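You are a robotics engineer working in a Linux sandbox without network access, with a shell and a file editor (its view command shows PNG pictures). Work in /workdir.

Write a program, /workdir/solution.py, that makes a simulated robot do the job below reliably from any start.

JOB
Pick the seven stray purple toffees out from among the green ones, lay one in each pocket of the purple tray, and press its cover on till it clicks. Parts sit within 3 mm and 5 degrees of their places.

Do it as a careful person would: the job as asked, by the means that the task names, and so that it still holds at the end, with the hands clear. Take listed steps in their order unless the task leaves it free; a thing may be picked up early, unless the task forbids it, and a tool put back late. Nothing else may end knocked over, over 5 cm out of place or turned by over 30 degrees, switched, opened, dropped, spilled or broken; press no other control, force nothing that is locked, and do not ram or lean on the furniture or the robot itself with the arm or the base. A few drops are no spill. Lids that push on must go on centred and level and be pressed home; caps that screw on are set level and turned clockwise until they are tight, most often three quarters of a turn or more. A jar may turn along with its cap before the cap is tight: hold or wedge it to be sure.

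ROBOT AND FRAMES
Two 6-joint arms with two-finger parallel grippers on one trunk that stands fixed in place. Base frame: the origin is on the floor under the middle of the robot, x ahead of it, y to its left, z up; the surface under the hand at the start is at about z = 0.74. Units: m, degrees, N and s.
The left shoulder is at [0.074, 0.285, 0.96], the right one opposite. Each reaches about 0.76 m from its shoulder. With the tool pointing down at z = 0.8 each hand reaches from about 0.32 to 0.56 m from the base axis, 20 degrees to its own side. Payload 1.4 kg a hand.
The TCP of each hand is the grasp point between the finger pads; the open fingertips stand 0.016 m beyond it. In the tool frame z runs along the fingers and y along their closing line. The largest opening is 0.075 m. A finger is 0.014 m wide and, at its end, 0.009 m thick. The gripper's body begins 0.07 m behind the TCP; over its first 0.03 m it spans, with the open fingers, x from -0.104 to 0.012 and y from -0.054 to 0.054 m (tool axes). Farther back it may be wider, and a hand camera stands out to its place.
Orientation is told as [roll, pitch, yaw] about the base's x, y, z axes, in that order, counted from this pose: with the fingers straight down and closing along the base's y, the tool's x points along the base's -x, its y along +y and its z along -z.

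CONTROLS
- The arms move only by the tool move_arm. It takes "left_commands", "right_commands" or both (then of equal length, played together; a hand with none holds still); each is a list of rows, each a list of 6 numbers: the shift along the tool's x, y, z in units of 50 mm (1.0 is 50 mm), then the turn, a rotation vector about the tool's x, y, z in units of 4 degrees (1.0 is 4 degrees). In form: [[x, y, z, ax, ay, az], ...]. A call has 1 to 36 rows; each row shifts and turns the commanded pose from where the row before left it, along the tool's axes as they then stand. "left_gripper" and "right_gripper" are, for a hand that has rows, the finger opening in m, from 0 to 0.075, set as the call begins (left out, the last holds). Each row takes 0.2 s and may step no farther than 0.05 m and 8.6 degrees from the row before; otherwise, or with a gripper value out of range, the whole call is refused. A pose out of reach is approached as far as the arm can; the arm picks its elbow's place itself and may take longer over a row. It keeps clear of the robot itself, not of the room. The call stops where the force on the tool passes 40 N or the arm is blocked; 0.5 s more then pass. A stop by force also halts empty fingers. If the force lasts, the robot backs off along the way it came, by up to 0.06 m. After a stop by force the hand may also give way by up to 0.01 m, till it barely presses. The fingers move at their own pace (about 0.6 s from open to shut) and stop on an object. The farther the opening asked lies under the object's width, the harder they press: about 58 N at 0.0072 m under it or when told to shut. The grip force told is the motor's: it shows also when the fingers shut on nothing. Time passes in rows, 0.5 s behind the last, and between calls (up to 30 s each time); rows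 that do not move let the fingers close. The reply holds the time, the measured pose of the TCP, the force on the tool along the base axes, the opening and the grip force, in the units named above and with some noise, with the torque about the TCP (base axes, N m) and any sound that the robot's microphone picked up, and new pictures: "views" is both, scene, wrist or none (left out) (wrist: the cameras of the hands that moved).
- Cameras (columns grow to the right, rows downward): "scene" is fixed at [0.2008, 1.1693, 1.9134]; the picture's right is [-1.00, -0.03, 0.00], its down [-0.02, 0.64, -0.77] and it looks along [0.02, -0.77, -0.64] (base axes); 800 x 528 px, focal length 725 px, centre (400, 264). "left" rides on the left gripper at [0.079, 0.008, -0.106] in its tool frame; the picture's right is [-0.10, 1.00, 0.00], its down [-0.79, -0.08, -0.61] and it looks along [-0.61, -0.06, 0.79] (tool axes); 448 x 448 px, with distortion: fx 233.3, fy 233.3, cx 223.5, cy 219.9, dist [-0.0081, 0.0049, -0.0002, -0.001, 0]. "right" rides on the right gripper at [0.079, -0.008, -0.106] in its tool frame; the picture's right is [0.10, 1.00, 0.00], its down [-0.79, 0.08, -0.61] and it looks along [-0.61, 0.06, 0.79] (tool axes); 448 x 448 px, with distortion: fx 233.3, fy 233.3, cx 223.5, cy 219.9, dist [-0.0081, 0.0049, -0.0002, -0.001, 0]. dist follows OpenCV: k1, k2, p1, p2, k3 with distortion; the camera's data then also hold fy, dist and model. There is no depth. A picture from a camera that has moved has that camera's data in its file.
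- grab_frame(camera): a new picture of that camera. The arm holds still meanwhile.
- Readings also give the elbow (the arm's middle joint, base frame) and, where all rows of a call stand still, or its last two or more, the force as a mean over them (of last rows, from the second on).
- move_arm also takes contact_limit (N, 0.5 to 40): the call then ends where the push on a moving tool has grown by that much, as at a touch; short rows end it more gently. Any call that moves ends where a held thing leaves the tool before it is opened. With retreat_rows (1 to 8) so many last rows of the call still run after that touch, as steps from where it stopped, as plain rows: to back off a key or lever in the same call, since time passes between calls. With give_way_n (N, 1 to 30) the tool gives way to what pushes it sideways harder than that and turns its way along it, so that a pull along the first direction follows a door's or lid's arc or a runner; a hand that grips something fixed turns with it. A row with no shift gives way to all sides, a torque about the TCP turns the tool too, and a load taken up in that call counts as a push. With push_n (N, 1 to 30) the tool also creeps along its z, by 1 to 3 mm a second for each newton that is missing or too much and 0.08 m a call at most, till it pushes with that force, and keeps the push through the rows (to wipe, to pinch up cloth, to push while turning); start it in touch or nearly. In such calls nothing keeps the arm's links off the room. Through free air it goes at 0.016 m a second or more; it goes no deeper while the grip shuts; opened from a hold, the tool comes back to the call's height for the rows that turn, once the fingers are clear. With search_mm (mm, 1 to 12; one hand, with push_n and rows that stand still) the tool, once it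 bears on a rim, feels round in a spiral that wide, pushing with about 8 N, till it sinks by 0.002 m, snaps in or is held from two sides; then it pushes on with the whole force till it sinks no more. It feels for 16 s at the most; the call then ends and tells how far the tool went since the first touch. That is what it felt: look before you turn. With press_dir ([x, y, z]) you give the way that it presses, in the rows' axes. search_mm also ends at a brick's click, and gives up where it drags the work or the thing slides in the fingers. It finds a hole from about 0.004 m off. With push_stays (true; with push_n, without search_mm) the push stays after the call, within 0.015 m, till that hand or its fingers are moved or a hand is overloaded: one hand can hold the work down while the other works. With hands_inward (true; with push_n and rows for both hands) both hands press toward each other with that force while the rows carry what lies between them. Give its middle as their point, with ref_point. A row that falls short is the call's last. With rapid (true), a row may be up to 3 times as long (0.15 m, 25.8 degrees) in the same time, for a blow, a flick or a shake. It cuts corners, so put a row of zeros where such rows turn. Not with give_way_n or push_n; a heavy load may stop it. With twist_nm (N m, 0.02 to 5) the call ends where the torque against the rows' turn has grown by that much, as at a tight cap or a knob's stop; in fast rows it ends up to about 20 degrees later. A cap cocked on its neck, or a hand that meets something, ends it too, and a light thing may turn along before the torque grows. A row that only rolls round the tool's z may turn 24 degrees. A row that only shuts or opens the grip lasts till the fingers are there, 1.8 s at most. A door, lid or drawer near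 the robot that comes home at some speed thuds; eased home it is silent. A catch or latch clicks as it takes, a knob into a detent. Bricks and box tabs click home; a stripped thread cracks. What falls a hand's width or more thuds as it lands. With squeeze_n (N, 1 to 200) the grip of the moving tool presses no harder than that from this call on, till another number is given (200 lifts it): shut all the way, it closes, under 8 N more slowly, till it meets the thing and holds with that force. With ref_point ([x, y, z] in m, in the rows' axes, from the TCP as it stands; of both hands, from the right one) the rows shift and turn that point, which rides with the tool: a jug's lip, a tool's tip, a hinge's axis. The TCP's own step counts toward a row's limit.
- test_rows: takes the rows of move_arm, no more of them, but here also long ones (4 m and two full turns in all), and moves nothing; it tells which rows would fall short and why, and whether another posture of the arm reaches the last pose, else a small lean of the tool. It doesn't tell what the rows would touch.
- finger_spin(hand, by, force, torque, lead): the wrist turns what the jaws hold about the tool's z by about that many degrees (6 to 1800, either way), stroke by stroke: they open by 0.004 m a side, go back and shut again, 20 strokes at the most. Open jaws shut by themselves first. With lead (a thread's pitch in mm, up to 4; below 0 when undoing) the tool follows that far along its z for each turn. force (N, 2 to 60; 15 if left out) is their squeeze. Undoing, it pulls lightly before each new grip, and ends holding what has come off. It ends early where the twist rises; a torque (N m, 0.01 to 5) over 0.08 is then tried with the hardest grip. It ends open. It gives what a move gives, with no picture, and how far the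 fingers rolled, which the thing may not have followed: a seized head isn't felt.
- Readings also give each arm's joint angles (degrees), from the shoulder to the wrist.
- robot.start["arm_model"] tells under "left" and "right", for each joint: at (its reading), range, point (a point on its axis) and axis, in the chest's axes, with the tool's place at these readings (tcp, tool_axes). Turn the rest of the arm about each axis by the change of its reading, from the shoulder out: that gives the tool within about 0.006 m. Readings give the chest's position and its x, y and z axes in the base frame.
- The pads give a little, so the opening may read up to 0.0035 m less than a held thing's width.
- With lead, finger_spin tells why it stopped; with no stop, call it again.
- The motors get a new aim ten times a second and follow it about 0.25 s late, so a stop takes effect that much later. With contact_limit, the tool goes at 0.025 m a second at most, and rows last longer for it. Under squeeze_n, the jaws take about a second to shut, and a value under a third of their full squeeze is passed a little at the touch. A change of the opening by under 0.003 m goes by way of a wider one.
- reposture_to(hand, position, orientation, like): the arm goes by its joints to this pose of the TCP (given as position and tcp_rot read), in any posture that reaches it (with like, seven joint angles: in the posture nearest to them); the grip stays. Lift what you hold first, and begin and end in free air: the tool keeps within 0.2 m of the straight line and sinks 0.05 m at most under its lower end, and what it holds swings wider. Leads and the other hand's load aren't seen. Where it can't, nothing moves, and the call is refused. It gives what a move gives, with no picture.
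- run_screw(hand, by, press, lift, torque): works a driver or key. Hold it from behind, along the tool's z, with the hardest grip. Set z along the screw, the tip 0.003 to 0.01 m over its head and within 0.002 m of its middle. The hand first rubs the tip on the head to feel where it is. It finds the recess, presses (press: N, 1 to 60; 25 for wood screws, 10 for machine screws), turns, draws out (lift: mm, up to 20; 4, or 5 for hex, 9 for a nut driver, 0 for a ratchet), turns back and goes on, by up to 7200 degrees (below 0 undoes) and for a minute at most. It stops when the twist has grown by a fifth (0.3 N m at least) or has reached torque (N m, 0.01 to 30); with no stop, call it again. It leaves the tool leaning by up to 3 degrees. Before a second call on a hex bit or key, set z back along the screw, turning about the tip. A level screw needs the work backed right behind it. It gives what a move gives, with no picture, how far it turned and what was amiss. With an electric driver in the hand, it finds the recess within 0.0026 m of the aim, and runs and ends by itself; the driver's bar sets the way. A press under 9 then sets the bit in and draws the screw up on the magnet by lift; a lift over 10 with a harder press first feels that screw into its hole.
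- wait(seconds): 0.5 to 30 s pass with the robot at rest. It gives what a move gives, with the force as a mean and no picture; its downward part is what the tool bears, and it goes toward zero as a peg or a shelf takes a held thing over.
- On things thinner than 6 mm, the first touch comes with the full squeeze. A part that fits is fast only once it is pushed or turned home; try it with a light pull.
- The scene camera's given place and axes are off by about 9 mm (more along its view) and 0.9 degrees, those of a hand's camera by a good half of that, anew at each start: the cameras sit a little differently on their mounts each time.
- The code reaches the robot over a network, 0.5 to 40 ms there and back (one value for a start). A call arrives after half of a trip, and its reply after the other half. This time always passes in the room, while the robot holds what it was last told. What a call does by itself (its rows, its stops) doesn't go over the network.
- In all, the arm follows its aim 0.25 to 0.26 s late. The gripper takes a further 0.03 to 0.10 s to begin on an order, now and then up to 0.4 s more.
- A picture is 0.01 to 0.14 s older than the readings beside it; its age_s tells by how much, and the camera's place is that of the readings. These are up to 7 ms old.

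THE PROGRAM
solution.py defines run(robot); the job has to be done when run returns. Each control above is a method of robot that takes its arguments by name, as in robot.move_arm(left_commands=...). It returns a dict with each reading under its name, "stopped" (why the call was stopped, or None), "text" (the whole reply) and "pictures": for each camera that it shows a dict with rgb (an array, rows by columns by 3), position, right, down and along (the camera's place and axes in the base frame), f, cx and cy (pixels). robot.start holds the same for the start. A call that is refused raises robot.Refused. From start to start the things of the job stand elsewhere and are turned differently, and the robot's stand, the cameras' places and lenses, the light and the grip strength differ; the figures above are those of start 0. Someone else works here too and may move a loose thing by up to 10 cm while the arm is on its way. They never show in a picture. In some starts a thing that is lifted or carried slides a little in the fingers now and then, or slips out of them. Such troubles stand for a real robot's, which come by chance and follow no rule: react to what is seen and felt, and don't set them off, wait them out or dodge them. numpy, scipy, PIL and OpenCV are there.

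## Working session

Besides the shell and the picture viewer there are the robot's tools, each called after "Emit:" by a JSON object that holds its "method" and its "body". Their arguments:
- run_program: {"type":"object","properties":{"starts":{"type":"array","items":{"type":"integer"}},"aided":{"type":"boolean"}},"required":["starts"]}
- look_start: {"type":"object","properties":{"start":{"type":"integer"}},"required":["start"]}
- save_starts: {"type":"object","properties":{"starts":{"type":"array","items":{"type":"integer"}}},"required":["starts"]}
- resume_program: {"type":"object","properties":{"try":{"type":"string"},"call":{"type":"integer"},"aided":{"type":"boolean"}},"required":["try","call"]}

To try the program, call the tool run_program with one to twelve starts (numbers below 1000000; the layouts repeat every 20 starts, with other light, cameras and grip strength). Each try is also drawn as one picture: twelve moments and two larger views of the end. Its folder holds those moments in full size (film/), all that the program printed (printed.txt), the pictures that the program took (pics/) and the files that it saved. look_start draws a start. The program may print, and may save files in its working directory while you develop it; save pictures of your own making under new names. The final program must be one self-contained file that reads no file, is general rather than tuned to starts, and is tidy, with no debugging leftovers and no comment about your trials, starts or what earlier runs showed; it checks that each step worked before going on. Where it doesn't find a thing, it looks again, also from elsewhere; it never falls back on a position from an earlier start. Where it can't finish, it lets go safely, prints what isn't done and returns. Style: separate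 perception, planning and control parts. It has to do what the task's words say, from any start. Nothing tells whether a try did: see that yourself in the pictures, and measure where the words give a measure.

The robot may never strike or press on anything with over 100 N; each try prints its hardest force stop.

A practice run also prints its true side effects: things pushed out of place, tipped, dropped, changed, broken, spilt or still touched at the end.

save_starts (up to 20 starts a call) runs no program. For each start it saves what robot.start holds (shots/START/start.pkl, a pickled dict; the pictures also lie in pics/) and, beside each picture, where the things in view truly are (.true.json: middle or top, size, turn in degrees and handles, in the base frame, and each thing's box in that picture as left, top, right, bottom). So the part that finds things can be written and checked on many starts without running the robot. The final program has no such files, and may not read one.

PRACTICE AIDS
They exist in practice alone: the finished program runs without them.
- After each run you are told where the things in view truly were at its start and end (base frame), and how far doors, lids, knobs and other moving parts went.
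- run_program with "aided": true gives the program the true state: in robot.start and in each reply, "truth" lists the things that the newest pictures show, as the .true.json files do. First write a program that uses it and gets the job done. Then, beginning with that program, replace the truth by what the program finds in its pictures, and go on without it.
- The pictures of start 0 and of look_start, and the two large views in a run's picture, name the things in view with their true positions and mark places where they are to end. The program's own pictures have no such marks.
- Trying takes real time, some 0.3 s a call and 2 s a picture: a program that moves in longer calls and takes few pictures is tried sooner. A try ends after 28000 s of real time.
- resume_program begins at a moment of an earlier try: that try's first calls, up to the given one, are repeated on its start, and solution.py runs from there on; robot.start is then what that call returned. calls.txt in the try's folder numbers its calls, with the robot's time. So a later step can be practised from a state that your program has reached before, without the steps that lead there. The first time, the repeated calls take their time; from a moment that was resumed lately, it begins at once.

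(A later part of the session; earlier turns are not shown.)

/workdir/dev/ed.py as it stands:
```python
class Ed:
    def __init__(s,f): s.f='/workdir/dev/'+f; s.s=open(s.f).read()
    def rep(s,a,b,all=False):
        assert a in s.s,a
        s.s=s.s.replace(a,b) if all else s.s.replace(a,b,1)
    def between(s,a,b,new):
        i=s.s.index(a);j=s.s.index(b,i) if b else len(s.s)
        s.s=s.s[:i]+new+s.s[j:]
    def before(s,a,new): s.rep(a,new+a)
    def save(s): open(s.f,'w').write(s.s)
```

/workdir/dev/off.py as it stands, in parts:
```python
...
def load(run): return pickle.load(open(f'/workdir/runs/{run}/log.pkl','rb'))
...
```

```bash
cd /workdir; sed -n 360,680p dev/p3.py; cat dev/harness.py
```

```text
        """Do a step that takes the load to the tray; while the load is still held, look for the tray and try again."""
        for _ in range(2):
            try:
                return step()
            except Setback as setback:
                check(self.right.holds(), str(setback))
                print("Trying again:", setback)
                self.right.rise(max(0.835 - self.right.pose()[2, 3], 0), look=False)
                self.locate_tray()
        return step()

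    def put_in_pocket(self):
        """Hold the toffee level over a pocket with the fingertips just clear of the deck, and let go."""
        hand, load = self.right, self.right.load
        pocket = need(best_place(hand, load.tool, self.pockets(), RELEASE_OPENING), "no empty pocket is within reach")
        place = inverse(self.tray) @ pocket
        number = min(self.empty, key=lambda number: apart(SEATS[number], place))

        def aim(extra=0.0):
            tool = self.aim_at_tray(place, 0)
            lowest = finger_points(tool, 2 * TOFFEE_HALF[0])[:, 2].min()
            return shifted(tool, z=max(TABLE_Z + DECK_H + 2 * MM - lowest, 2 * MM) + extra)

        def lined_up(tolerance):
            def test(off):
                misfit = self.misfit(place, np.array([(0, 0, 0), (0, TOFFEE_HALF[1], 0)]))
                turned = np.abs(misfit[1] - misfit[0]).max() / TOFFEE_HALF[1]
                return np.abs(misfit[0, :2]).max() < tolerance and turned < 1.5 * DEG and abs(off[2, 3]) < 2 * tolerance
            return test

        stage = shifted(pocket @ load.tool, z=60 * MM)
        hand.swing(shifted(stage, x=max(25 * MM - hand.past_plate(stage), 0)))
        hand.go(aim(18 * MM), step=0.015)
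        hand.steer(lambda: aim(8 * MM), lined_up(2 * MM), tries=3)
        check(hand.steer(aim, lined_up(1 * MM), tries=5) or hand.steer(aim, lined_up(1.6 * MM), tries=5),
              "the hand won't settle over the pocket")
        dbg('misfit', self.misfit(place, np.zeros(3)) / MM, 'way', yaw_of(place) / DEG, 'lean', np.arcsin(-load.tool[2, 0]) / DEG, 'tips', (finger_points(hand.pose(), 0.031)[:, 2].min() - 0.754) / MM)
        hand.grip(hand.read("width") + 6 * MM)
        hand.load = None
        self.empty.remove(number)
        self.follow_tray()
        dbg('RELEASED', number)
        landed = self.follow_seated(number)
        hand.rise(LIFT, look=False)
        check(landed, "a toffee doesn't show in its pocket")

    def fill_pocket(self, toffee, most):
        """Take the toffee to an empty pocket with the right hand; False if there is no way that costs at most so much."""
        hand = self.right
        move = can_grip(hand, self.bins[hand] @ toffee) and self.plan(hand, toffee, self.pockets(), most)
        if move:
            self.pick(hand, move)
            self.deliver(self.put_in_pocket)
            self.note_success()
        return bool(move)

    def bring_nearer(self, hand, toffee, most):
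        """Lay the toffee on a clear place where the right hand can grip it well; False if the hand can't."""
        def has_room(tool):
            return seen.room(finger_points(tool, RELEASE_OPENING)) > -1 * MM and seen.clears_stand(body_points(tool, RELEASE_OPENING))

        if not can_grip(hand, self.bin_for(hand) @ toffee):
            return False
        seen = self.look_into_bin(hand)
        places = clear_places(seen, self.right, self.bins[self.right], self.pockets())
        dbg('places', [(round(c), (p[:2, 3] / MM).round().astype(int).tolist(), round(yaw_of(p) / DEG)) for c, p in places])
        move = places and self.plan(hand, toffee, [(cost, seen.bin @ place) for cost, place in places], 2 * most, has_room=has_room)
        if not move:
            return False
        self.pick(hand, move)
        self.lay_in_bin(hand, inverse(seen.bin) @ move.place)
        self.note_success()
        return True

    def lay_in_bin(self, hand, place):
        """Lay the held toffee on the place, after a look at it past the toffee."""
        above = shifted(self.bins[hand] @ place @ hand.load.tool, z=LIFT + 4 * MM)
        away = flattened(above @ pose(FINGERS_DOWN))[:2, 0]
        lookouts = [shifted(above, *away * way * MM, up * MM) for way, up in ((55, 5), (40, 25), (25, 50))]
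        lookouts = [tool for tool in lookouts if hand.reaches(tool, RELEASE_OPENING) and hand.past_plate(tool) > 0]
        hand.swing(lookouts[0] if lookouts else above)
        self.check_hold(hand)
        check(self.follow_bin(hand, 30 * MM), "the bin has moved")
        place = self.bins[hand] @ place
        if lookouts:
            place = roomiest_place_near(place, Surroundings(hand.eye, self.bins[hand], self.tray, place[:3, 3], 0.07))
            hand.go(shifted(place @ hand.load.tool, z=LIFT), look=False)
        self.set_down(hand, place @ hand.load.tool)
        self.loose.append(inverse(self.bins[hand]) @ place)

    def slide(self, hand, draw):
        """Press the fingertips on a thing and draw it along."""
        hand.go(shifted(draw.tool, z=12 * MM), look=False)
        hand.nudge(gap(hand.pose(), shifted(draw.tool, z=-4.5 * MM)), step=0.005, look=False)
        hand.draw(draw.shift)
        hand.rise(LIFT, look=False)

    def slide_free(self, hand, toffee, anyhow):
        """Draw the toffee to where it is better to grip, with the fingertips on its back; False if the hand can't."""
        if not presses_on(hand, self.bin_for(hand) @ toffee):
            return False
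        seen, hands = self.examine(hand, toffee), (self.right, self.left)
        draw = plan_slide(hand, seen, hands, np.inf if anyhow else grip_cost(seen.toffee, seen, hands))
        dbg('slide', hand.side, draw and draw.shift / MM)
        if draw is None:
            return False
        hand.swing(shifted(draw.tool, z=LIFT), opening=SLIDING_OPENING)
        found = follow_toffee(hand.eye, self.wrapper, seen.toffee)
        check(found is not None or hand.past_plate(hand.pose()) < 0, "a toffee is gone")
        found = seen.toffee if found is None else flattened(found)
        self.slide(hand, draw._replace(tool=found @ inverse(seen.toffee) @ draw.tool))
        self.loose.append(inverse(seen.bin) @ shifted(found, *draw.shift))
        return True

    def turns_had(self, toffee):
        return sum(apart(toffee, other) < 35 * MM for other in self.tried)

    def move_on(self, toffee):
        """Take the toffee one step towards a pocket. One that is hard to grip waits until the easy ones have made room."""
        def grips(most):
            direct = [partial(self.fill_pocket, toffee, most)]
            by_stages = [partial(self.bring_nearer, hand, toffee, most) for hand in (self.left, self.right)]
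            return direct + by_stages if turn % 2 else by_stages + direct

        turn = self.turns_had(toffee)
        self.tried.append(toffee)
        slides = [partial(self.slide_free, hand, toffee, turn % 3 == 0) for hand in (self.right, self.left)]
        if turn > 0:
            steps = slides + grips(60) if turn % 3 == 0 else grips(24) + slides + grips(60)
            check(any(step() for step in steps), "there is no way to grip a toffee")
        elif not self.fill_pocket(toffee, 16):
            self.loose.append(toffee)

    def fill_tray(self):
        """Bring loose toffees to the tray until a look shows one in every pocket."""
        for _ in range(4):
            on_tray = self.inspect_tray()
            if len(self.seated) == len(SEATS):
                return
            if not on_tray:
                self.draw_tray_out()
            self.survey(on_tray)
            self.draw_bin_out()
            for _ in range(20):
                if self.loose and self.empty:
                    self.loose.sort(key=lambda toffee: (self.turns_had(toffee), self.right.arm.distance(
                        (self.bins[self.right] @ toffee)[:3, 3])))
                    dbg('NEXT', (self.bins[self.right] @ self.loose[0])[:3, 3] / MM, yaw_of(self.bins[self.right] @ self.loose[0]) / DEG, self.turns_had(self.loose[0]))
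                    self.move_on(self.loose.pop(0))
        raise Setback("the tray doesn't get full")

    def off_centre(self, number):
        """A seated toffee's shift across and along its pocket, and its turn."""
        off = inverse(SEATS[number]) @ self.seated[number]
        return np.r_[off[:2, 3], wrap(yaw_of(off), np.pi)]

    def askew(self, shift, turn):
        return [number for number in self.seated
                if np.linalg.norm(self.off_centre(number)[:2]) > shift or abs(self.off_centre(number)[2]) > turn]

    def centre_toffee(self, number):
        """Pinch a seated toffee lightly and shift it to the middle of its pocket."""
        hand = self.right
        pinch = need(plan_pinch(hand, self.tray @ self.seated[number]), "a pocket is out of reach")
        seat = max(both_ways(SEATS[number]), key=lambda way: way[:3, 0] @ self.seated[number][:3, 0])

        def toffee():
            self.follow_tray()
            check(self.follow_seated(number), "a toffee is gone")
            return self.tray @ self.seated[number]

        def astride(height):
            """The fingers on both sides of the toffee, a little towards the pocket's middle to spare its neighbours."""
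            there = toffee()
            across = np.clip(-0.4 * (inverse(seat) @ self.seated[number])[0, 3], -1 * MM, 1 * MM)
            return shifted(there @ pose(pos=(across, 0, 0)) @ pinch, z=height)

        def centred():
            hold = inverse(toffee()) @ hand.pose()
            hold[2, 3] = pinch[2, 3]
            return self.tray @ seat @ hold

        dbg('CENTRE', number)
        hand.swing(shifted(self.tray @ self.seated[number] @ pinch, z=45 * MM), opening=PINCH_OPENING)
        hand.go(astride(14 * MM), step=0.015)
        hand.steer(lambda: astride(8 * MM), within(3 * MM, 1 * MM, 2 * MM, 2 * DEG), tries=5)
        hand.steer(lambda: astride(0), within(3 * MM, 1.5 * MM, 0.8 * MM, 2 * DEG), tries=5)
        hand.grip(25 * MM, rest=6, squeeze_n=3)
        hand.steer(centred, within(0.7 * MM, 0.9 * MM, 3 * MM, 2 * DEG), tries=6)
        hand.grip(PINCH_OPENING, rest=4)
        toffee()
        hand.rise(LIFT, look=False)

    def centre_toffees(self):
        for shift in np.array([1.8, 2, 2.2, 2.4, 2.6]) * MM:
            self.fill_tray()
            askew = self.askew(shift, 3.5 * DEG)
            if not askew:
                return
            for number in askew:
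                self.centre_toffee(number)
        self.fill_tray()

    # The cover

    def search_cover(self):
        for x, y in self.COVER_LOOKOUTS:
            if self.look_at(self.right, (x, y, TABLE_Z + HANDLE_H), 0.24, rise=0.33):
                cover = find_cover(self.right.eye, (x, y), 0.2)
                if cover is not None:
                    return flattened(cover)
        return None

    def locate_cover(self):
        return need(self.search_cover(), "the cover is not to be seen")

    def grip_cover(self, cover, grip):
        hand = self.right

        def above(height):
            nonlocal cover
            cover = need(follow_cover(hand.eye, cover), "the cover has moved")
            return shifted(flattened(cover) @ grip.tool, z=height)

        hand.swing(shifted(cover @ grip.tool, z=38 * MM), opening=grip.opening)
        check(hand.steer(lambda: above(27 * MM), within(4 * MM, 3 * MM, 5 * MM, 2.5 * DEG)), "the hand won't settle")
        hand.nudge(gap(hand.pose(), flattened(cover) @ grip.tool), step=0.01)
        hand.steer(lambda: above(0), within(2 * MM, 2 * MM, 2 * MM, 1.5 * DEG), tries=4)
        hand.grip(0, rest=6, squeeze_n=45)
        check(hand.holds(), "the grip missed the handle")
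        hand.load = Load(inverse(cover) @ hand.pose(), hand.reading())
        hand.load.tool = inverse(need(follow_cover(hand.eye, cover), "the grip missed the handle")) @ hand.pose()

    def bring_cover_nearer(self, cover):
        hand = self.right
        move = need(plan_cover_relay(hand, cover, self.tray, self.bins[hand]), "the cover is out of reach")
        dbg('cover relay', gap(cover, move.place) / ([MM] * 3 + [DEG] * 3), move.grip.opening, np.arcsin(-move.grip.tool[2, 0]) / DEG)
        self.grip_cover(cover, move.grip)
        tool = move.place @ inverse(cover) @ hand.pose()
        hand.rise(10 * MM, look=False)
        check(hand.holds(), "the load slipped out")
        self.set_down(hand, tool)

    def take_cover(self):
        """Grip the cover across its handle and lift it, after bringing it nearer if need be."""
        for _ in range(4):
            cover = self.locate_cover()
            grip = plan_cover_grip(self.right, cover, self.tray)
            if grip is not None:
                self.grip_cover(cover, grip)
                self.right.rise(COVER_LIFT)
                return self.check_hold(self.right)
            self.bring_cover_nearer(cover)
        raise Setback("the cover is out of reach")

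    def press_cover_on(self):
        hand = self.right
        home = need(best_place(hand, hand.load.tool, [(0, shifted(self.tray, z=COVER_HOME_H))], 30 * MM), "the tray is out of reach")
        place, rim = inverse(self.tray) @ home, underside(COVER_HALF * (1, 1, 0))

        def lined_up(height, tolerance, _):
            off = self.misfit(place, rim)
            return np.abs(off[:, :2]).max() < tolerance and np.abs(off[:, 2] - height).max() < 3 * MM

        hand.swing(shifted(home @ hand.load.tool, z=55 * MM))
        hand.go(self.aim_at_tray(place, 26 * MM))
        for height, tolerance in np.array([(16, 1.2), (11, 1.2), (11, 1.6)]) * MM:
            hand.steer(partial(self.aim_at_tray, place, height), partial(lined_up, height, tolerance), tries=4)
        hand.sounds.clear()
        hand.nudge(gap(hand.pose(), shifted(self.tray @ place @ hand.load.tool, z=2 * MM)), step=0.004)
        pushes = 0
        while not any("snap" in sound or "click" in sound for sound in hand.sounds):
            check(pushes < 9, "the cover didn't click")
            self.aim_at_tray(place, 0)
            dbg('off', self.misfit(place, rim).ravel() / MM)
            check(pushes < 2 or self.misfit(place, rim)[:, 2].max() < 7 * MM, "the cover has caught on the tray's edge")
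            hand.nudge((0, 0, -4 * MM, 0, 0, 0))
            pushes += 1
        hand.nudge((0, 0, -4 * MM, 0, 0, 0), look=False)
        hand.rise(-1 * MM, look=False)
        self.release(hand)

    def close_tray(self):
        self.take_cover()
        self.deliver(self.press_cover_on)
        self.look_at(self.right, self.tray[:3, 3], 0.27, leans=(-10, 0, 10))
        tray = follow_tray(self.right.eye, self.tray)
        cover = follow_cover(self.right.eye, shifted(self.tray if tray is None else tray, z=COVER_HOME_H))
        cover = self.search_cover() if cover is None else cover
        check(cover is None or apart(cover, self.tray) < 20 * MM, "the cover has come off")

    def persist(self, step, tries):
        """Do the step, and after a setback begin it anew, so many times while no further pocket gets filled."""
        left, most_seated = tries, len(self.seated)
        while left > 0:
            try:
                step()
                return True
            except Setback as setback:
                print("Trying again:", setback)
                with suppress(Setback):
                    self.recover()
            left = tries if len(self.seated) > most_seated else left - 1
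            most_seated = max(most_seated, len(self.seated))
        return False

    def run(self):
        if not (self.persist(self.fill_tray, 10) and (self.persist(self.centre_toffees, 3) or self.persist(self.fill_tray, 4))):
            print("Not done:", len(SEATS) - len(self.seated), "pockets lack a toffee, and the cover is off.")
        elif not self.persist(self.close_tray, 6):
            print("Not done: the cover is not pressed on.")
        else:
            print("Done.")


def run(robot):
    Job(robot).run()


import pickle as _pk, traceback as _tb
class _Spy:
    def __init__(s,r): s._r=r; s.start=r.start; s.Refused=r.Refused; s.log=[('start',{},r.start,'')]
    def __getattr__(s,n):
        f=getattr(s._r,n)
        def g(*a,**k):
            r=f(*a,**k); who='>'.join(x.name for x in _tb.extract_stack()[:-1] if x.filename==g.__code__.co_filename and x.name not in("run","play","send","straight","follow","fill_tray","close_tray","<lambda>","deliver"))
            s.log.append((n,k,r,who)); h='left' if 'left_commands' in k else 'right'
            if n!='test_rows' and h+'_position' in r and (k.get('views')=='wrist' or r['stopped'] or r.get('heard') or ('views' not in k and (not _looks() or any('reach' in a for a in r)))):
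                _tr.append(f"{len(s.log)-1} {r['time']} {who} {h[0]} {r[h+'_position']} {r[h+'_tcp_rot']} F{r[h+'_force']} w{r[h+'_width']} g{r[h+'_grasp_force']} {r['stopped'] or ''} {[(a,v) for a,v in r.items() if 'reach' in a or 'sound' in a or 'hear' in a] or ''}")
            return r
        return g
def _looks():
    import sys
    f=sys._getframe()
    while f is not None:
        if f.f_code.co_name=='play': return f.f_locals['look']
        f=f.f_back
_tr=[]
def dbg(*a): _tr.append('   # '+' '.join(str(np.round(x,2)) if isinstance(x,(np.ndarray,float)) else str(x) for x in a))
_run=run
def run(robot):
    spy=_Spy(robot); np.set_printoptions(suppress=True,linewidth=200)
    try: _run(spy)
    finally:
        _pk.dump(spy.log,open('log.pkl','wb')); open('trace.txt','w').write('\n'.join(_tr)+'\n')
_maps=[]
def dbg_map(s,blue,taken):
    import os
    if os.path.exists('calls.txt') or 'runs' in os.getcwd():
        _maps.append(0); im=np.dstack([np.clip(np.nan_to_num(blue)*200,0,255)]*3).astype('uint8'); im[...,2]=np.maximum(im[...,2],taken*140); cv2.imwrite(f'map{len(_maps):02d}.png',im)
```

```bash
cd /workdir; cut -c1-230 runs/025_start7/trace.txt | head -80; tail -30 dev/e30.py; tail -40 dev/e_cov4.py
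```

```text
1 4.2 locate_tray>look_at>work_with>swing l [0.2777, 0.401, 0.9799] [0.5, 0.5, 0.1] F[-1.5, -1.5, -2.6] w0.0749 g0.1  
5 8.9 locate_tray>look_at>work_with>calibrate>swing r [0.4381, -0.1996, 0.9405] [0.1, -20.0, 0.2] F[-0.9, -0.4, -0.7] w0.0749 g0.1  
   # mount [  80.38  -11.36 -103.33]
7 10.8 locate_tray>look_at>work_with>calibrate>swing r [0.4408, -0.2497, 0.9385] [-0.3, -24.5, 9.7] F[1.3, 0.0, 0.5] w0.0749 g0.0  
   # mount [  80.37  -11.36 -103.31]
9 13.5 locate_tray>look_at>swing r [0.3259, -0.3304, 0.9196] [0.0, 14.9, -7.6] F[-1.9, 0.1, -0.8] w0.0036 g0.0  
   # level match_tray 1 [ 324.45 -533.    740.  ] -66.1 285 370 [ 1.62  0.34 -1.16] True
11 16.7 locate_bin>look_at>swing r [0.3443, -0.2566, 0.925] [-1.1, 0.0, 8.2] F[0.9, -0.2, 0.1] w0.0036 g0.1  
   # bin score 38.98
   # level match_bin 7 [ 329.52 -211.49  740.  ] -92.89 154 272 [ 1.2   0.1  -2.32] True
   # bin score 64.26
   # level match_bin 7 [ 329.8  -211.51  740.  ] -92.9 152 272 [ 1.18  0.03 -2.36] True
13 25.0 locate_cover>search_cover>look_at>swing r [0.4994, -0.2941, 0.904] [-1.1, -10.4, 0.3] F[-1.2, 0.5, -0.8] w0.0036 g0.1  
   # cover [ 599.06 -405.09  739.38] [ 0.48 -0.69] 76.61 0.88
15 27.1 persist>shove>locate_cover>search_cover>look_at>swing r [0.4995, -0.2942, 0.904] [-1.1, -10.4, 0.3] F[-2.2, -0.7, 0.0] w0.0036 g0.1  
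   # cover [ 599.07 -405.14  739.34] [ 0.47 -0.67] 76.63 0.88
17 30.1 persist>shove>grip_cover>swing r [0.5941, -0.403, 0.8315] [-1.4, -36.5, -12.3] F[0.5, -0.8, -0.3] w0.0354 g0.0  
   # cover [ 602.27 -399.75  742.99] [ 2.04 -1.37] 76.71 0.64
   # steer [  2.45   4.6  -10.91   0.05   0.43  -0.19]
19 32.6 persist>shove>grip_cover>steer>nudge r [0.5938, -0.4001, 0.8176] [-1.2, -35.5, -12.7] F[-1.4, -0.4, -0.2] w0.0354 g0.0  
   # cover [ 602.5  -397.8   743.21] [ 1.99 -1.38] 76.76 0.58
   # steer [ 2.98  3.65  3.21 -0.33 -0.52  0.12]
21 35.0 persist>shove>grip_cover>steer>nudge r [0.599, -0.3963, 0.8219] [-1.6, -36.2, -12.2] F[-1.7, -0.1, -0.8] w0.0354 g0.0  
   # cover [ 601.85 -397.34  743.06] [ 1.99 -1.44] 76.78 0.63
   # steer [-2.87  0.3  -1.23  0.14  0.09 -0.11]
23 37.7 persist>shove>grip_cover>nudge r [0.5972, -0.3952, 0.7957] [-1.4, -36.4, -12.5] F[0.2, 0.2, 0.2] w0.0354 g0.1  
24 38.4 persist>shove>grip_cover>nudge r [0.5972, -0.3952, 0.7956] [-1.4, -36.4, -12.5] F[0.6, -0.4, 0.7] w0.0354 g0.1  
   # cover [ 604.18 -399.24  743.21] [ 2.17 -1.13] 76.25 0.5
   # steer [ 1.27 -2.64 -1.79  0.03  0.31 -0.44]
26 40.8 persist>shove>grip_cover>steer>nudge r [0.5964, -0.3963, 0.792] [-1.3, -36.0, -12.7] F[-1.9, 0.2, 0.2] w0.0354 g0.1  
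   # cover [ 602.8  -400.14  742.99] [ 2.07 -1.34] 76.93 0.53
   # steer [ 0.68 -2.51  1.59 -0.14 -0.06  0.36]
28 43.2 persist>shove>grip_cover>steer>nudge r [0.5977, -0.3975, 0.7929] [-1.6, -36.2, -12.5] F[-1.9, 0.1, -0.1] w0.0354 g0.0  
   # cover [ 603.53 -401.    742.92] [ 2.17 -1.14] 75.98 0.5
   # steer [ 0.12 -2.08  0.62  0.14  0.08 -0.6 ]
30 47.3 persist>shove>grip_cover>grip r [0.5994, -0.3982, 0.7953] [-1.4, -36.3, -12.8] F[-0.9, 0.6, 1.3] w0.0156 g43.0  
   # cover [ 603.33 -397.2   743.26] [ 1.85 -1.26] 76.23 0.48
31 48.8 persist>shove>rise r [0.5973, -0.3987, 0.7984] [-1.4, -35.7, -12.8] F[-1.2, 0.5, -3.4] w0.0155 g42.8  
34 51.3 persist>shove>set_down>go r [0.6473, -0.4433, 0.822] [-1.7, -30.5, -29.2] F[-13.5, 4.1, 6.3] w0.0159 g44.4  [('right hand out of reach, approached as far as the arm can', 'row 3 (row 3: the arm is stretched; short by 0.006
38 54.9 persist>shove>set_down>nudge r [0.6447, -0.4456, 0.8092] [-2.1, -29.2, -29.9] F[-5.1, 1.4, 6.9] w0.0163 g47.8  [('right hand out of reach, approached as far as the arm can', 'row 4 (row 4: the arm is stretched; short by 0.
41 57.7 persist>shove>set_down>release>grip r [0.6781, -0.4813, 0.8192] [-0.2, -40.6, -38.2] F[-1.1, 0.8, 1.3] w0.0224 g0.1  
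43 59.8 persist>shove>set_down>release>rise r [0.6637, -0.478, 0.8771] [-0.7, -40.4, -39.1] F[-7.7, 0.9, -0.8] w0.0224 g0.0  
47 64.6 persist>take_cover>locate_cover>search_cover>look_at>swing r [0.5449, -0.3085, 0.8594] [-6.6, -20.9, -7.3] F[1.8, -0.4, -0.6] w0.0034 g0.1  
   # cover [ 631.36 -444.99  739.64] [ 1.26 -0.82] 62.01 0.89
   # cover relay [-58.16  14.76   0.     0.     0.     0.  ] 0.04 36.0
49 76.0 persist>take_cover>bring_cover_nearer>grip_cover>swing r [0.6573, -0.477, 0.8276] [-0.5, -48.2, -36.3] F[-0.1, 0.1, 0.0] w0.0362 g0.0  
50 76.7 persist>take_cover>bring_cover_nearer>grip_cover>swing r [0.6573, -0.477, 0.8276] [-0.5, -48.2, -36.3] F[-0.2, -0.5, -0.4] w0.0362 g0.0  
   # cover [ 642.11 -441.49  743.62] [ 1.36 -1.63] 61.63 0.45
   # steer [-20.36  38.31  -6.38   5.69  10.33   8.33]
52 80.1 persist>take_cover>bring_cover_nearer>grip_cover>steer>nudge r [0.6447, -0.439, 0.8147] [-1.3, -37.1, -28.1] F[-1.1, -0.1, 0.1] w0.0362 g0.0  
   # cover [ 636.97 -439.53  743.57] [ 1.91 -2.1 ] 62.31 0.6
   # steer [-12.94   2.21   6.48   0.28   0.71   1.15]
54 82.6 persist>take_cover>bring_cover_nearer>grip_cover>steer>nudge r [0.6288, -0.4334, 0.8081] [-1.7, -34.7, -26.8] F[2.9, -0.3, 0.0] w0.0362 g0.0  
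   # cover [ 637.2  -441.46  743.9 ] [ 1.9  -1.92] 62.32 0.69
   # steer [ 3.19 -5.33 13.4  -0.52 -1.55  0.05]
55 84.3 persist>recover>rise r [0.6307, -0.4336, 0.8212] [-1.4, -35.7, -26.9] F[-0.4, 0.2, -1.7] w0.0362 g0.0  
58 87.9 persist>take_cover>locate_cover>search_cover>look_at>swing r [0.544, -0.3082, 0.8586] [-6.6, -20.7, -7.5] F[1.1, 0.2, -1.0] w0.0043 g0.2  
   # cover [ 631.28 -444.67  739.55] [ 1.17 -0.76] 62.03 0.89
   # cover relay [-58.16  14.73   0.     0.     0.     0.  ] 0.04 36.0
60 99.2 persist>take_cover>bring_cover_nearer>grip_cover>swing r [0.6554, -0.4773, 0.826] [-0.7, -48.0, -36.2] F[-2.6, 0.9, 0.7] w0.0365 g0.1  
61 99.9 persist>take_cover>bring_cover_nearer>grip_cover>swing r [0.6554, -0.4773, 0.826] [-0.7, -48.0, -36.2] F[-1.9, 0.2, -0.1] w0.0365 g0.1  
   # cover [ 641.31 -441.18  744.04] [ 1.84 -2.02] 61.68 0.42
   # steer [-19.26  38.91  -4.36   5.7   10.09   8.39]
63 103.1 persist>take_cover>bring_cover_nearer>grip_cover>steer>nudge r [0.6456, -0.4391, 0.8161] [-0.8, -37.1, -28.3] F[-1.7, 0.9, 0.4] w0.0365 g0.1  
64 103.9 persist>take_cover>bring_cover_nearer>grip_cover>steer>nudge r [0.6456, -0.439, 0.816] [-0.8, -37.1, -28.3] F[-1.5, -0.4, 0.4] w0.0365 g0.1  
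   # cover [ 637.84 -440.1   743.19] [ 2.12 -1.63] 61.91 0.58
   # steer [-12.95   1.67   4.79  -0.07   0.9    0.68]
66 106.3 persist>take_cover>bring_cover_nearer>grip_cover>steer>nudge r [0.6293, -0.4335, 0.808] [-1.8, -35.0, -26.8] F[1.0, -0.5, -0.4] w0.0365 g0.0  
   # cover [ 637.27 -441.05  743.95] [ 1.88 -1.89] 62.33 0.68
   # steer [ 2.77 -4.81 13.55 -0.31 -1.33  0.12]
67 107.8 persist>recover>rise r [0.6299, -0.4319, 0.8189] [-1.7, -35.4, -26.8] F[1.3, -0.7, -0.5] w0.0365 g0.1  
70 111.4 persist>take_cover>locate_cover>search_cover>look_at>swing r [0.5446, -0.3069, 0.8575] [-6.6, -20.7, -7.3] F[1.6, -0.1, -0.5] w0.0046 g0.1  
71 112.2 persist>take_cover>locate_cover>search_cover>look_at>swing r [0.5445, -0.3069, 0.8576] [-6.6, -20.7, -7.3] F[2.7, 0.7, 0.1] w0.0046 g0.2  
   # cover [ 631.34 -445.03  739.36] [ 1.14 -0.76] 62.05 0.88
   # cover relay [-58.15  14.77   0.     0.     0.     0.  ] 0.04 36.0
73 121.5 persist>take_cover>bring_cover_nearer>grip_cover>swing r [0.6567, -0.4758, 0.8273] [-0.8, -48.1, -35.8] F[-2.9, -0.1, 0.6] w0.0356 g0.2  
74 122.2 persist>take_cover>bring_cover_nearer>grip_cover>swing r [0.6567, -0.4758, 0.8273] [-0.8, -48.1, -35.8] F[-1.9, 1.4, -0.3] w0.0356 g0.0  
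   # cover [ 641.77 -442.12  743.07] [ 1.32 -1.62] 61.57 0.48
   # steer [-20.1   36.48  -6.63   5.79  10.16   7.97]
76 125.3 persist>take_cover>bring_cover_nearer>grip_cover>steer>nudge r [0.6451, -0.4403, 0.8145] [-0.7, -37.3, -28.4] F[-2.0, -0.1, 0.6] w0.0356 g0.0  
            print("Not done:", len(SEATS) - len(self.seated), "pockets lack a toffee, and the cover is off.")
        elif not self.persist(self.close_tray, 6):
            print("Not done: the cover is not pressed on.")
        else:
            print("Done.")


def run(robot):
    job = Job(robot)
    hand = job.right
    job.locate_tray()
    job.locate_bin()
    cover = job.locate_cover()
    rng = np.random.default_rng(int(abs(robot.start["right_position"][1]) * 1e4))
    for _ in range(40):
        a = rng.uniform(-0.9, 0.9)
        place = moved(cover, np.r_[0.1 * np.cos(a), 0.1 * np.sin(a), 0, 0, 0, rng.uniform(-0.5, 0.5)])
        if clearance(place, COVER_HALF[:2], job.bins[hand], BIN_HALF) < 0.01:
            continue
        grips = [g for h in ((90, -90), (0, 180)) for g in cover_grips(hand, place, (20, 28, 36, 44), h, 0.02, -0.01) if hand.can_work_at(cover @ g.tool, g.opening, 0.03)]
        if grips:
            print("placing", place[:3, 3], yaw_of(place) / DEG, grips[0].opening, np.arcsin(-grips[0].tool[2, 0]) / DEG)
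            def shove():
                job.grip_cover(job.locate_cover(), grips[0])
                tool = place @ inverse(cover) @ hand.pose()
                hand.rise(0.01, look=False)
                job.set_down(hand, tool)
            print(job.persist(shove, 2))
            break
    print(job.persist(job.close_tray, 4))
    job.locate_tray()
    job.locate_bin()
    cover = job.locate_cover()
    rng = np.random.default_rng(int(abs(robot.start["right_position"][1]) * 1e4))
    for _ in range(40):
        a = rng.uniform(-0.9, 0.9)
        place = moved(cover, np.r_[0.1 * np.cos(a), 0.1 * np.sin(a), 0, 0, 0, rng.uniform(-0.5, 0.5)])
        if clearance(place, COVER_HALF[:2], job.bins[hand], BIN_HALF) < 0.01:
            continue
        grips = [g for h in ((90, -90), (0, 180)) for g in cover_grips(hand, place, (20, 28, 36, 44), h, 0.02, -0.01) if hand.can_work_at(cover @ g.tool, g.opening, 0.03)]
        if grips:
            print("placing", place[:3, 3], yaw_of(place) / DEG, grips[0].opening, np.arcsin(-grips[0].tool[2, 0]) / DEG)
            def shove():
                job.grip_cover(job.locate_cover(), grips[0])
                tool = place @ inverse(cover) @ hand.pose()
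                hand.rise(0.01, look=False)
                job.set_down(hand, tool)
            print(job.persist(shove, 2))
            break
    print(job.persist(job.close_tray, 4))
''')
open('e31.py','w').write(base+'''def run(robot):
    job = Job(robot)
    hand = job.right
    job.locate_tray()
    job.locate_bin()
    rng = np.random.default_rng(int(abs(robot.start["right_position"][1]) * 1e4))
    def drop():
        job.take_cover()
        home = best_place(hand, hand.load.tool, [(0, shifted(job.tray, z=COVER_HOME_H))], 30 * MM)
        hand.swing(shifted(home @ hand.load.tool, z=55 * MM))
        off = rng.choice([0, 4, 12, 50]) * MM
        print("drop", off)
        hand.go(shifted(job.aim_at_tray(inverse(job.tray) @ home, 30 * MM), off, off / 2))
        hand.grip(0.03)
        hand.grip(0)
        job.recover()
    print(job.persist(drop, 2))
    print(job.persist(job.close_tray, 4))
''')
```

```bash
cd /workdir; cat > tmp/a.py <<'E'
import pickle,sys
L=pickle.load(open('runs/025_start7/log.pkl','rb'))
import numpy as np
for i in range(30,48):
    n,k,r,who=L[i]
    rows=np.array(k.get('right_commands',[[0]*6]))
    print(i,who.split('>')[-2:],len(rows),(rows.sum(0)*[50,50,50,4,4,4]).round(1),r['right_position'],r['right_tcp_rot'],r['stopped'],[ (a,r[a]) for a in r if 'reach' in a or 'short' in a], r['right_joint angles'])
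print(L[34][2]['text'])
print(L[38][2]['text'])
E
python3 tmp/a.py
```

```text
30 ['grip_cover', 'grip'] 1 [0. 0. 0. 0. 0. 0.] [0.5994, -0.3982, 0.7953] [-1.4, -36.3, -12.8] None [] [-9.5, 48.9, 0.0, 82.8, 12.1, 93.3, 2.6]
31 ['shove', 'rise'] 1 [ -7.9  -0.3 -10.9   0.    0.    0. ] [0.5973, -0.3987, 0.7984] [-1.4, -35.7, -12.8] None [] [-9.7, 48.6, 0.0, 82.4, 13.4, 93.2, 2.6]
32 ['shove', 'rise'] 1 [0. 0. 0. 0. 0. 0.] [0.597, -0.3979, 0.7977] [-1.4, -35.6, -12.8] None [] [-9.6, 48.7, 0.0, 82.4, 13.4, 93.3, 2.6]
33 ['shove', 'rise'] 1 [0. 0. 0. 0. 0. 0.] [0.597, -0.3979, 0.7978] [-1.4, -35.6, -12.8] None [] [-9.6, 48.7, 0.0, 82.4, 13.4, 93.3, 2.6]
34 ['set_down', 'go'] 3 [-81.  -41.   48.1  13.8  -0.2  19.4] [0.6473, -0.4433, 0.822] [-1.7, -30.5, -29.2] None [('right hand out of reach, approached as far as the arm can', 'row 3 (row 3: the arm is stretched; short by 0.006 m and 1.0 degrees)')] [-12.0, 74.6, 0.0, 24.1, 52.5, 100.3, 15.1]
35 ['set_down', 'go'] 1 [0. 0. 0. 0. 0. 0.] [0.6472, -0.4429, 0.8201] [-1.6, -30.1, -29.6] None [] [-11.9, 75.7, 0.0, 22.1, 53.6, 100.3, 15.5]
36 ['set_down', 'go'] 1 [0. 0. 0. 0. 0. 0.] [0.6395, -0.4412, 0.8082] [-2.3, -28.1, -29.2] None [] [-11.9, 76.2, 0.0, 23.3, 54.2, 100.3, 15.4]
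37 ['set_down', 'go'] 1 [0. 0. 0. 0. 0. 0.] [0.6395, -0.4412, 0.8082] [-2.3, -28.1, -29.2] None [] [-11.9, 76.2, 0.0, 23.2, 54.2, 100.3, 15.4]
38 ['set_down', 'nudge'] 6 [-27.4  -8.9  35.5   3.4  -8.3   6.5] [0.6447, -0.4456, 0.8092] [-2.1, -29.2, -29.9] None [('right hand out of reach, approached as far as the arm can', 'row 4 (row 4: the arm is stretched; short by 0.01 m and 2.0 degrees)')] [-12.2, 79.3, 0.0, 17.2, 56.1, 100.6, 15.7]
39 ['set_down', 'nudge'] 1 [0. 0. 0. 0. 0. 0.] [0.6427, -0.445, 0.8056] [-2.3, -28.6, -29.8] None [] [-12.2, 79.0, 0.0, 18.3, 55.8, 100.6, 15.7]
40 ['set_down', 'nudge'] 1 [0. 0. 0. 0. 0. 0.] [0.6427, -0.4451, 0.8056] [-2.3, -28.6, -29.8] None [] [-12.2, 79.0, 0.0, 18.3, 55.8, 100.6, 15.7]
41 ['release', 'grip'] 3 [0. 0. 0. 0. 0. 0.] [0.6781, -0.4813, 0.8192] [-0.2, -40.6, -38.2] None [] [-13.5, 78.7, 0.0, 20.4, 43.1, 106.0, 19.2]
42 ['release', 'grip'] 1 [0. 0. 0. 0. 0. 0.] [0.6781, -0.4813, 0.8192] [-0.2, -40.6, -38.2] None [] [-13.5, 78.7, 0.0, 20.4, 43.1, 106.0, 19.2]
43 ['release', 'rise'] 4 [-36.1  -2.4 -64.6   0.    0.    0. ] [0.6637, -0.478, 0.8771] [-0.7, -40.4, -39.1] None [] [-13.3, 70.8, 0.0, 22.9, 49.1, 107.1, 20.2]
44 ['release', 'rise'] 1 [0. 0. 0. 0. 0. 0.] [0.6658, -0.4772, 0.8822] [-0.3, -41.1, -39.2] None [] [-13.2, 70.7, 0.0, 22.2, 49.2, 107.1, 20.3]
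45 ['release', 'rise'] 1 [0. 0. 0. 0. 0. 0.] [0.6658, -0.4771, 0.8822] [-0.3, -41.1, -39.3] None [] [-13.2, 70.7, 0.0, 22.2, 49.2, 107.1, 20.3]
46 ['look_at', 'swing'] 10 [ 159.9   97.1 -100.8  -12.6   17.4  -28.7] [0.545, -0.3085, 0.8599] [-6.5, -20.9, -7.3] None [] [1.5, 42.6, 0.0, 73.7, 44.0, 99.6, 8.4]
47 ['look_at', 'swing'] 1 [0. 0. 0. 0. 0. 0.] [0.5449, -0.3085, 0.8594] [-6.6, -20.9, -7.3] None [] [1.6, 42.7, 0.0, 73.7, 44.0, 99.7, 8.4]
time: 51.3
left_position: [0.278, 0.4, 0.9799]
left_tcp_rot: [0.3, 0.4, 0.1]
left_force: [0.3, 0.7, 0.4]
left_ft_torque: [0.0, 0.05, 0.02]
left_width: 0.0749
left_grasp_force: 0.1
left_joint angles: [-20.7, 2.0, 0.0, 102.7, 75.6, 90.4, -20.6]
left_elbow: [0.0863, 0.3104, 1.2237]
right_position: [0.6473, -0.4433, 0.822]
right_tcp_rot: [-1.7, -30.5, -29.2]
right_force: [-13.5, 4.1, 6.3]
right_ft_torque: [0.39, -0.52, 0.81]
right_width: 0.0159
right_grasp_force: 44.4
right_joint angles: [-12.0, 74.6, 0.0, 24.1, 52.5, 100.3, 15.1]
right_elbow: [0.3289, -0.3584, 1.0299]
right hand out of reach, approached as far as the arm can: row 3 (row 3: the arm is stretched; short by 0.006 m and 1.0 degrees)
right joints allow a turn about the tool's z of: [100.0, 0.0]
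chest position: [-0.0001, 0.0001, 0.9599]
chest axes: [[1.0, 0.0, 0.0003], [0.0, 1.0, -0.0001], [-0.0003, 0.0001, 1.0]]
time: 54.9
left_position: [0.278, 0.4, 0.9799]
left_tcp_rot: [0.3, 0.3, 0.1]
left_force: [0.3, -0.6, 0.4]
left_ft_torque: [0.05, 0.03, 0.0]
left_width: 0.0749
left_grasp_force: 0.0
left_joint angles: [-20.7, 2.0, 0.0, 102.7, 75.6, 90.4, -20.6]
left_elbow: [0.0863, 0.3104, 1.2237]
right_position: [0.6447, -0.4456, 0.8092]
right_tcp_rot: [-2.1, -29.2, -29.9]
right_force: [-5.1, 1.4, 6.9]
right_ft_torque: [0.7, -0.41, 1.12]
right_width: 0.0163
right_grasp_force: 47.8
right_joint angles: [-12.2, 79.3, 0.0, 17.2, 56.1, 100.6, 15.7]
right_elbow: [0.3348, -0.3582, 1.009]
right hand out of reach, approached as far as the arm can: row 4 (row 4: the arm is stretched; short by 0.01 m and 2.0 degrees)
right joints allow a turn about the tool's z of: [100.0, 0.0]
chest position: [-0.0002, 0.0002, 0.9599]
chest axes: [[1.0, 0.0, 0.0005], [0.0, 1.0, -0.0002], [-0.0005, 0.0002, 1.0]]
```

```bash
cd /workdir; for s in 12 3 18 10 15 8; do echo "== $s"; cat runs/025_start$s/printed.txt; done; cut -c1-210 runs/025_start12/trace.txt | sed -n 12,110p
```

```text
== 12
placing [ 0.67521195 -0.2971741   0.73345963] 174.87177183919584 0.07200000000000001 35.99999999999999
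True
True
== 3
placing [ 0.59026289 -0.30346842  0.73593158] 126.37374037049908 0.036000000000000004 19.999999999999996
True
Trying again: the cover has moved
True
== 18
placing [ 0.59947112 -0.29094767  0.73199455] -170.75806782625855 0.07200000000000001 19.999999999999996
Trying again: the cover has moved
True
True
== 10
placing [ 0.62194939 -0.30533933  0.73452172] 24.33959839066999 0.036000000000000004 44.0
Trying again: the cover has moved
Trying again: the cover has moved
False
True
== 15
placing [ 0.63323044 -0.21042226  0.73509017] 47.54914848128586 0.036000000000000004 35.99999999999999
Trying again: the cover has moved
Trying again: the grip missed the handle
False
True
== 8
placing [ 0.61216222 -0.30751099  0.73338584] 33.56202296407399 0.036000000000000004 28.0
True
Trying again: the cover has caught on the tray's edge
True
   # level match_bin 6 [324.78  63.73 740.  ] -93.67 186 272 [ 0.43 -1.07 -5.52] True
12 24.5 locate_cover>search_cover>look_at>swing r [0.5063, -0.3049, 0.8999] [-0.7, -9.0, 0.0] F[-0.9, -0.5, -0.2] w0.0037 g0.1  
   # cover [ 579.64 -267.75  733.46] [ 0.06 -0.24] 175.0 0.85
14 26.6 persist>shove>locate_cover>search_cover>look_at>swing r [0.5063, -0.3049, 0.8998] [-0.7, -9.0, 0.1] F[-0.1, 0.1, 0.0] w0.0037 g0.1  
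   # cover [ 579.47 -267.72  733.56] [ 0.01 -0.24] 175.05 0.83
16 29.4 persist>shove>grip_cover>swing r [0.5723, -0.2677, 0.8225] [-0.7, -34.2, -4.3] F[2.5, -0.5, -0.4] w0.0724 g0.1  
   # cover [ 578.06 -261.99  736.41] [ 1.15 -0.38] 175.44 0.58
   # steer [-0.1   6.18 -5.33 -0.06 -0.8   0.14]
18 31.9 persist>shove>grip_cover>steer>nudge r [0.5726, -0.2628, 0.8191] [-0.6, -35.0, -4.2] F[1.9, 0.2, 0.2] w0.0724 g0.1  
   # cover [ 577.88 -261.69  736.16] [ 1.33 -0.45] 175.28 0.59
   # steer [-0.58  1.59 -2.18 -0.09 -0.   -0.16]
20 34.7 persist>shove>grip_cover>nudge r [0.5739, -0.2599, 0.7937] [-0.7, -36.2, -4.3] F[0.0, -0.4, -0.4] w0.0724 g0.0  
21 35.4 persist>shove>grip_cover>nudge r [0.5739, -0.2599, 0.7937] [-0.7, -36.2, -4.3] F[0.0, -0.6, 0.4] w0.0724 g0.0  
   # cover [ 577.07 -262.05  736.58] [ 0.83 -1.25] 174.68 0.52
   # steer [-2.68 -1.6  -3.36  0.08  1.18 -0.59]
23 37.7 persist>shove>grip_cover>steer>nudge r [0.571, -0.2612, 0.7909] [-0.9, -35.0, -4.8] F[-1.8, -0.1, 0.9] w0.0724 g0.1  
24 38.4 persist>shove>grip_cover>steer>nudge r [0.571, -0.2612, 0.7909] [-0.9, -35.0, -4.8] F[-1.0, -1.3, 0.0] w0.0724 g0.1  
   # cover [ 583.61 -261.79  734.22] [ 1.6  -1.88] 173.63 0.55
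   # steer [ 6.77  0.06 -2.92  0.13 -0.03 -0.99]
26 40.8 persist>shove>grip_cover>steer>nudge r [0.5785, -0.2611, 0.7883] [-0.6, -34.9, -5.7] F[-2.3, 0.3, -0.4] w0.0724 g0.1  
   # cover [ 582.73 -262.39  734.11] [ 1.65 -1.81] 173.63 0.54
   # steer [-1.61 -0.65 -0.43 -0.13 -0.11 -0.27]
28 44.9 persist>shove>grip_cover>grip r [0.579, -0.2609, 0.7883] [-0.5, -35.1, -5.9] F[-1.5, -0.5, 1.6] w0.0517 g40.0  
   # cover [ 577.85 -259.98  736.71] [ 0.68 -1.27] 174.29 0.43
29 46.5 persist>shove>rise r [0.5772, -0.2623, 0.7911] [-0.6, -34.4, -6.0] F[5.4, 1.2, -4.3] w0.0517 g39.2  
32 49.1 persist>shove>set_down>go r [0.6129, -0.2753, 0.8065] [-1.2, -20.2, -3.1] F[-22.1, 2.1, 7.7] w0.0517 g39.9  
34 51.9 persist>shove>set_down>nudge r [0.6005, -0.2758, 0.7901] [-1.0, -17.0, -2.7] F[-5.1, 0.1, -0.9] w0.0515 g40.2 stopped in row 8 (right hand): the force on the tool passed its limit at 40 N (the readings 
37 54.6 persist>shove>set_down>release>grip r [0.6114, -0.2753, 0.7905] [-0.9, -19.6, -2.9] F[0.4, 0.2, 0.9] w0.0586 g0.1  
39 56.7 persist>shove>set_down>release>rise r [0.6086, -0.2751, 0.8445] [-1.0, -19.3, -2.9] F[-2.9, 0.6, -1.0] w0.0586 g0.1  
42 60.2 persist>take_cover>locate_cover>search_cover>look_at>swing r [0.5125, -0.3024, 0.8875] [-0.7, -11.2, -0.5] F[0.0, 0.3, -0.6] w0.0039 g0.1  
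43 60.9 persist>take_cover>locate_cover>search_cover>look_at>swing r [0.5125, -0.3024, 0.8875] [-0.7, -11.2, -0.5] F[0.7, 0.5, -0.7] w0.0039 g0.0  
   # cover [ 606.08 -280.14  734.52] [ 0.26 -1.29] 177.33 0.82
   # cover relay [-29.98  -1.1    0.     0.     0.   -25.  ] 0.07 28.0
45 69.4 persist>take_cover>bring_cover_nearer>grip_cover>swing r [0.6097, -0.2805, 0.824] [-0.8, -29.3, -2.7] F[-1.0, 0.5, -0.4] w0.0724 g0.0  
   # cover [ 603.48 -271.01  734.98] [ 1.16 -0.77] 177.61 0.57
   # steer [-10.91   9.69  -8.05   0.29   2.31   0.72]
47 72.2 persist>take_cover>bring_cover_nearer>grip_cover>steer>nudge r [0.6017, -0.2733, 0.8165] [-0.6, -27.5, -2.2] F[-2.0, -0.5, 1.3] w0.0724 g0.0  
   # cover [ 603.26 -272.41  734.98] [ 1.03 -0.01] 178.17 0.57
   # steer [-3.13  1.04 -0.55  0.03  0.52  0.65]
49 75.0 persist>take_cover>bring_cover_nearer>grip_cover>nudge r [0.6004, -0.272, 0.7898] [-0.7, -27.3, -1.8] F[-1.0, 0.2, -0.1] w0.0724 g0.2  
50 75.7 persist>take_cover>bring_cover_nearer>grip_cover>nudge r [0.6004, -0.272, 0.7897] [-0.7, -27.3, -1.8] F[-0.9, 0.0, -0.6] w0.0724 g0.1  
   # cover [ 607.25 -270.07  733.45] [ 1.66 -1.17] 177.33 0.51
   # steer [ 2.16  2.15 -2.28  0.11  0.32 -0.51]
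52 78.2 persist>take_cover>bring_cover_nearer>grip_cover>steer>nudge r [0.6028, -0.2702, 0.7888] [-0.6, -27.2, -2.0] F[-1.5, -0.8, -0.1] w0.0724 g0.0  
53 78.9 persist>take_cover>bring_cover_nearer>grip_cover>steer>nudge r [0.6028, -0.2702, 0.7888] [-0.6, -27.2, -2.0] F[-2.4, -0.4, 0.0] w0.0724 g0.1  
   # cover [ 602.48 -271.7   736.17] [0.82 0.15] 178.57 0.5
   # steer [-5.02 -1.39  1.34  0.01  0.22  0.85]
55 81.4 persist>take_cover>bring_cover_nearer>grip_cover>steer>nudge r [0.6011, -0.2701, 0.7883] [-0.6, -27.4, -1.3] F[1.5, 1.3, 0.5] w0.0723 g0.1  
56 82.2 persist>take_cover>bring_cover_nearer>grip_cover>steer>nudge r [0.6011, -0.2701, 0.7883] [-0.6, -27.4, -1.3] F[2.5, 0.0, 2.0] w0.0723 g0.1  
   # cover [ 602.23 -272.34  736.24] [0.89 0.16] 178.57 0.47
   # steer [-3.56 -2.13  1.91  0.03  0.43  0.15]
58 84.5 persist>take_cover>bring_cover_nearer>grip_cover>steer>nudge r [0.5989, -0.2718, 0.7884] [-0.7, -27.1, -1.2] F[1.8, 0.7, 0.0] w0.0724 g0.2  
59 85.3 persist>take_cover>bring_cover_nearer>grip_cover>steer>nudge r [0.5988, -0.2719, 0.7884] [-0.7, -27.1, -1.2] F[3.1, 0.8, -1.0] w0.0724 g0.2  
   # cover [ 606.64 -272.43  733.96] [ 1.65 -1.23] 177.1 0.52
   # steer [ 3.15 -0.3  -0.47  0.12  0.13 -1.34]
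61 87.8 persist>take_cover>bring_cover_nearer>grip_cover>steer>nudge r [0.596, -0.2716, 0.7895] [-0.3, -26.1, -2.0] F[-2.0, 1.1, 1.1] w0.0724 g0.0  
62 88.6 persist>take_cover>bring_cover_nearer>grip_cover>steer>nudge r [0.596, -0.2716, 0.7895] [-0.3, -26.1, -2.0] F[-2.2, 0.3, 0.8] w0.0724 g0.0  
   # cover [ 606.1  -272.92  734.14] [ 1.51 -1.5 ] 176.62 0.5
   # steer [ 5.42 -1.05 -1.39 -0.3  -0.86 -1.21]
64 92.8 persist>take_cover>bring_cover_nearer>grip_cover>grip r [0.596, -0.2718, 0.7894] [-0.3, -26.1, -2.0] F[-1.3, 0.5, 0.6] w0.0513 g39.6  
   # cover [ 609.26 -274.15  732.22] [ 0.74 -0.78] 177.44 0.55
65 94.6 persist>take_cover>bring_cover_nearer>rise r [0.5953, -0.2704, 0.7909] [-0.4, -25.9, -1.9] F[7.6, 0.3, -1.4] w0.0513 g41.0  
68 97.4 persist>take_cover>bring_cover_nearer>set_down>go r [0.5742, -0.2674, 0.7922] [-0.5, -26.7, -26.6] F[4.3, 0.6, -1.3] w0.0513 g40.2  
70 98.8 persist>take_cover>bring_cover_nearer>set_down>nudge r [0.5732, -0.268, 0.7909] [-0.1, -27.0, -26.9] F[5.4, 1.5, -1.6] w0.0513 g40.2  
73 101.6 persist>take_cover>bring_cover_nearer>set_down>release>grip r [0.5733, -0.2692, 0.7907] [-0.1, -27.0, -27.2] F[0.7, 0.1, -1.3] w0.0577 g0.0  
75 103.5 persist>take_cover>bring_cover_nearer>set_down>release>rise r [0.5739, -0.2691, 0.8423] [0.3, -27.6, -27.4] F[1.1, 0.0, -2.0] w0.0577 g0.0  
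78 107.0 persist>take_cover>locate_cover>search_cover>look_at>swing r [0.51, -0.3029, 0.8851] [-0.8, -11.2, -0.4] F[-6.4, -0.2, -1.5] w0.0036 g0.1  
79 107.8 persist>take_cover>locate_cover>search_cover>look_at>swing r [0.5097, -0.3036, 0.8856] [-0.9, -11.2, -0.4] F[0.6, 0.4, 0.0] w0.0036 g0.1  
80 108.5 persist>take_cover>locate_cover>search_cover>look_at>swing r [0.5097, -0.3036, 0.8856] [-0.9, -11.2, -0.4] F[-0.2, 0.5, -0.2] w0.0036 g0.1  
   # cover [ 578.71 -275.77  735.52] [ 0.72 -0.63] 152.94 0.78
82 113.7 persist>take_cover>grip_cover>swing r [0.5877, -0.2768, 0.8239] [2.2, 8.0, -116.9] F[-2.4, 1.0, 1.4] w0.0358 g0.0  
   # cover [ 580.17 -273.68  732.21] [-0.83 -0.29] 152.64 0.77
   # steer [ -8.17   1.89 -11.53   0.52   2.98  -0.14]
84 115.7 persist>take_cover>grip_cover>steer>nudge r [0.5814, -0.2754, 0.811] [-0.9, 7.1, -117.6] F[-2.0, 0.1, -0.6] w0.0358 g0.0  
   # cover [ 579.46 -273.15  732.52] [-0.83 -0.32] 152.82 0.78
   # steer [-2.57  1.01  1.68 -0.09 -0.16  0.3 ]
86 117.9 persist>take_cover>grip_cover>nudge r [0.5789, -0.2755, 0.7869] [-0.8, 7.1, -117.6] F[-2.6, 0.5, 0.0] w0.0358 g0.0  
87 118.7 persist>take_cover>grip_cover>nudge r [0.579, -0.2755, 0.7869] [-0.8, 7.1, -117.6] F[-1.5, 0.4, 1.2] w0.0358 g0.1  
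   # cover [ 579.12 -273.09  732.96] [-1.06 -0.31] 152.86 0.79
   # steer [-0.51  1.17 -0.78 -0.05 -0.08  0.34]
89 121.9 persist>take_cover>grip_cover>grip r [0.5783, -0.2754, 0.7858] [-1.1, 7.0, -117.4] F[-2.6, 0.0, 0.1] w0.0157 g37.6  
   # cover [ 579.78 -273.4   733.68] [-0.97 -0.17] 153.1 0.73
91 123.9 persist>take_cover>rise r [0.5723, -0.2746, 0.8235] [-2.5, 6.4, -117.5] F[-0.7, 0.3, -2.3] w0.0156 g37.1  
   # cover held 0.63 [ 0.26 -0.06 -0.17 -0.18 -0.46 -0.07] 0.71
93 128.6 persist>press_cover_on>swing r [0.2945, -0.2814, 0.8321] [-1.5, 7.4, -10.5] F[1.4, -0.3, -2.6] w0.0156 g36.7  
   # cover held 0.32 [-0.13  0.07  1.68 -0.3   0.31  0.01] 0.57
   # level match_tray 1 [ 280.58 -283.28  740.  ] -99.13 201 370 [ 1.77 -0.99 -2.06] True
95 131.9 persist>press_cover_on>go r [0.2954, -0.2801, 0.8037] [-2.9, 6.3, -10.2] F[0.9, -0.6, 1.4] w0.0156 g36.8  
   # cover held 0.48 [ 0.27  1.61 -0.01 -0.64 -0.25 -0.18] 0.62
   # level match_tray 1 [ 281.23 -283.1   740.  ] -99.1 154 370 [ 1.58 -1.01 -1.25] True
   # steer [-13.45  -2.86   4.48   0.4    1.99   0.58]
97 135.8 persist>press_cover_on>steer>nudge r [0.2825, -0.2818, 0.8028] [-3.0, 8.3, -10.0] F[1.3, -0.5, -2.2] w0.0156 g36.5  
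   # cover held 0.58 [-0.7  -0.12 -1.85  0.16  0.8  -0.09] 0.6
   # level match_tray 1 [ 280.67 -284.59  740.  ] -99.31 144 370 [ 1.49 -0.82 -1.05] True
   # steer [-1.1  -2.65  5.18  0.25 -0.17  0.09]
99 137.9 persist>press_cover_on>steer>nudge r [0.2811, -0.2864, 0.8065] [-2.7, 7.8, -9.6] F[-0.1, 0.6, -1.8] w0.0156 g37.2  
   # cover held 0.58 [-0.02  0.04  0.01  0.05 -0.11  0.  ] 0.59
   # level match_tray 1 [ 280.64 -284.29  740.  ] -99.45 151 370 [ 1.98 -0.98 -1.62] True
   # steer [ 0.26  2.25  2.05 -0.43  0.54 -0.39]
```

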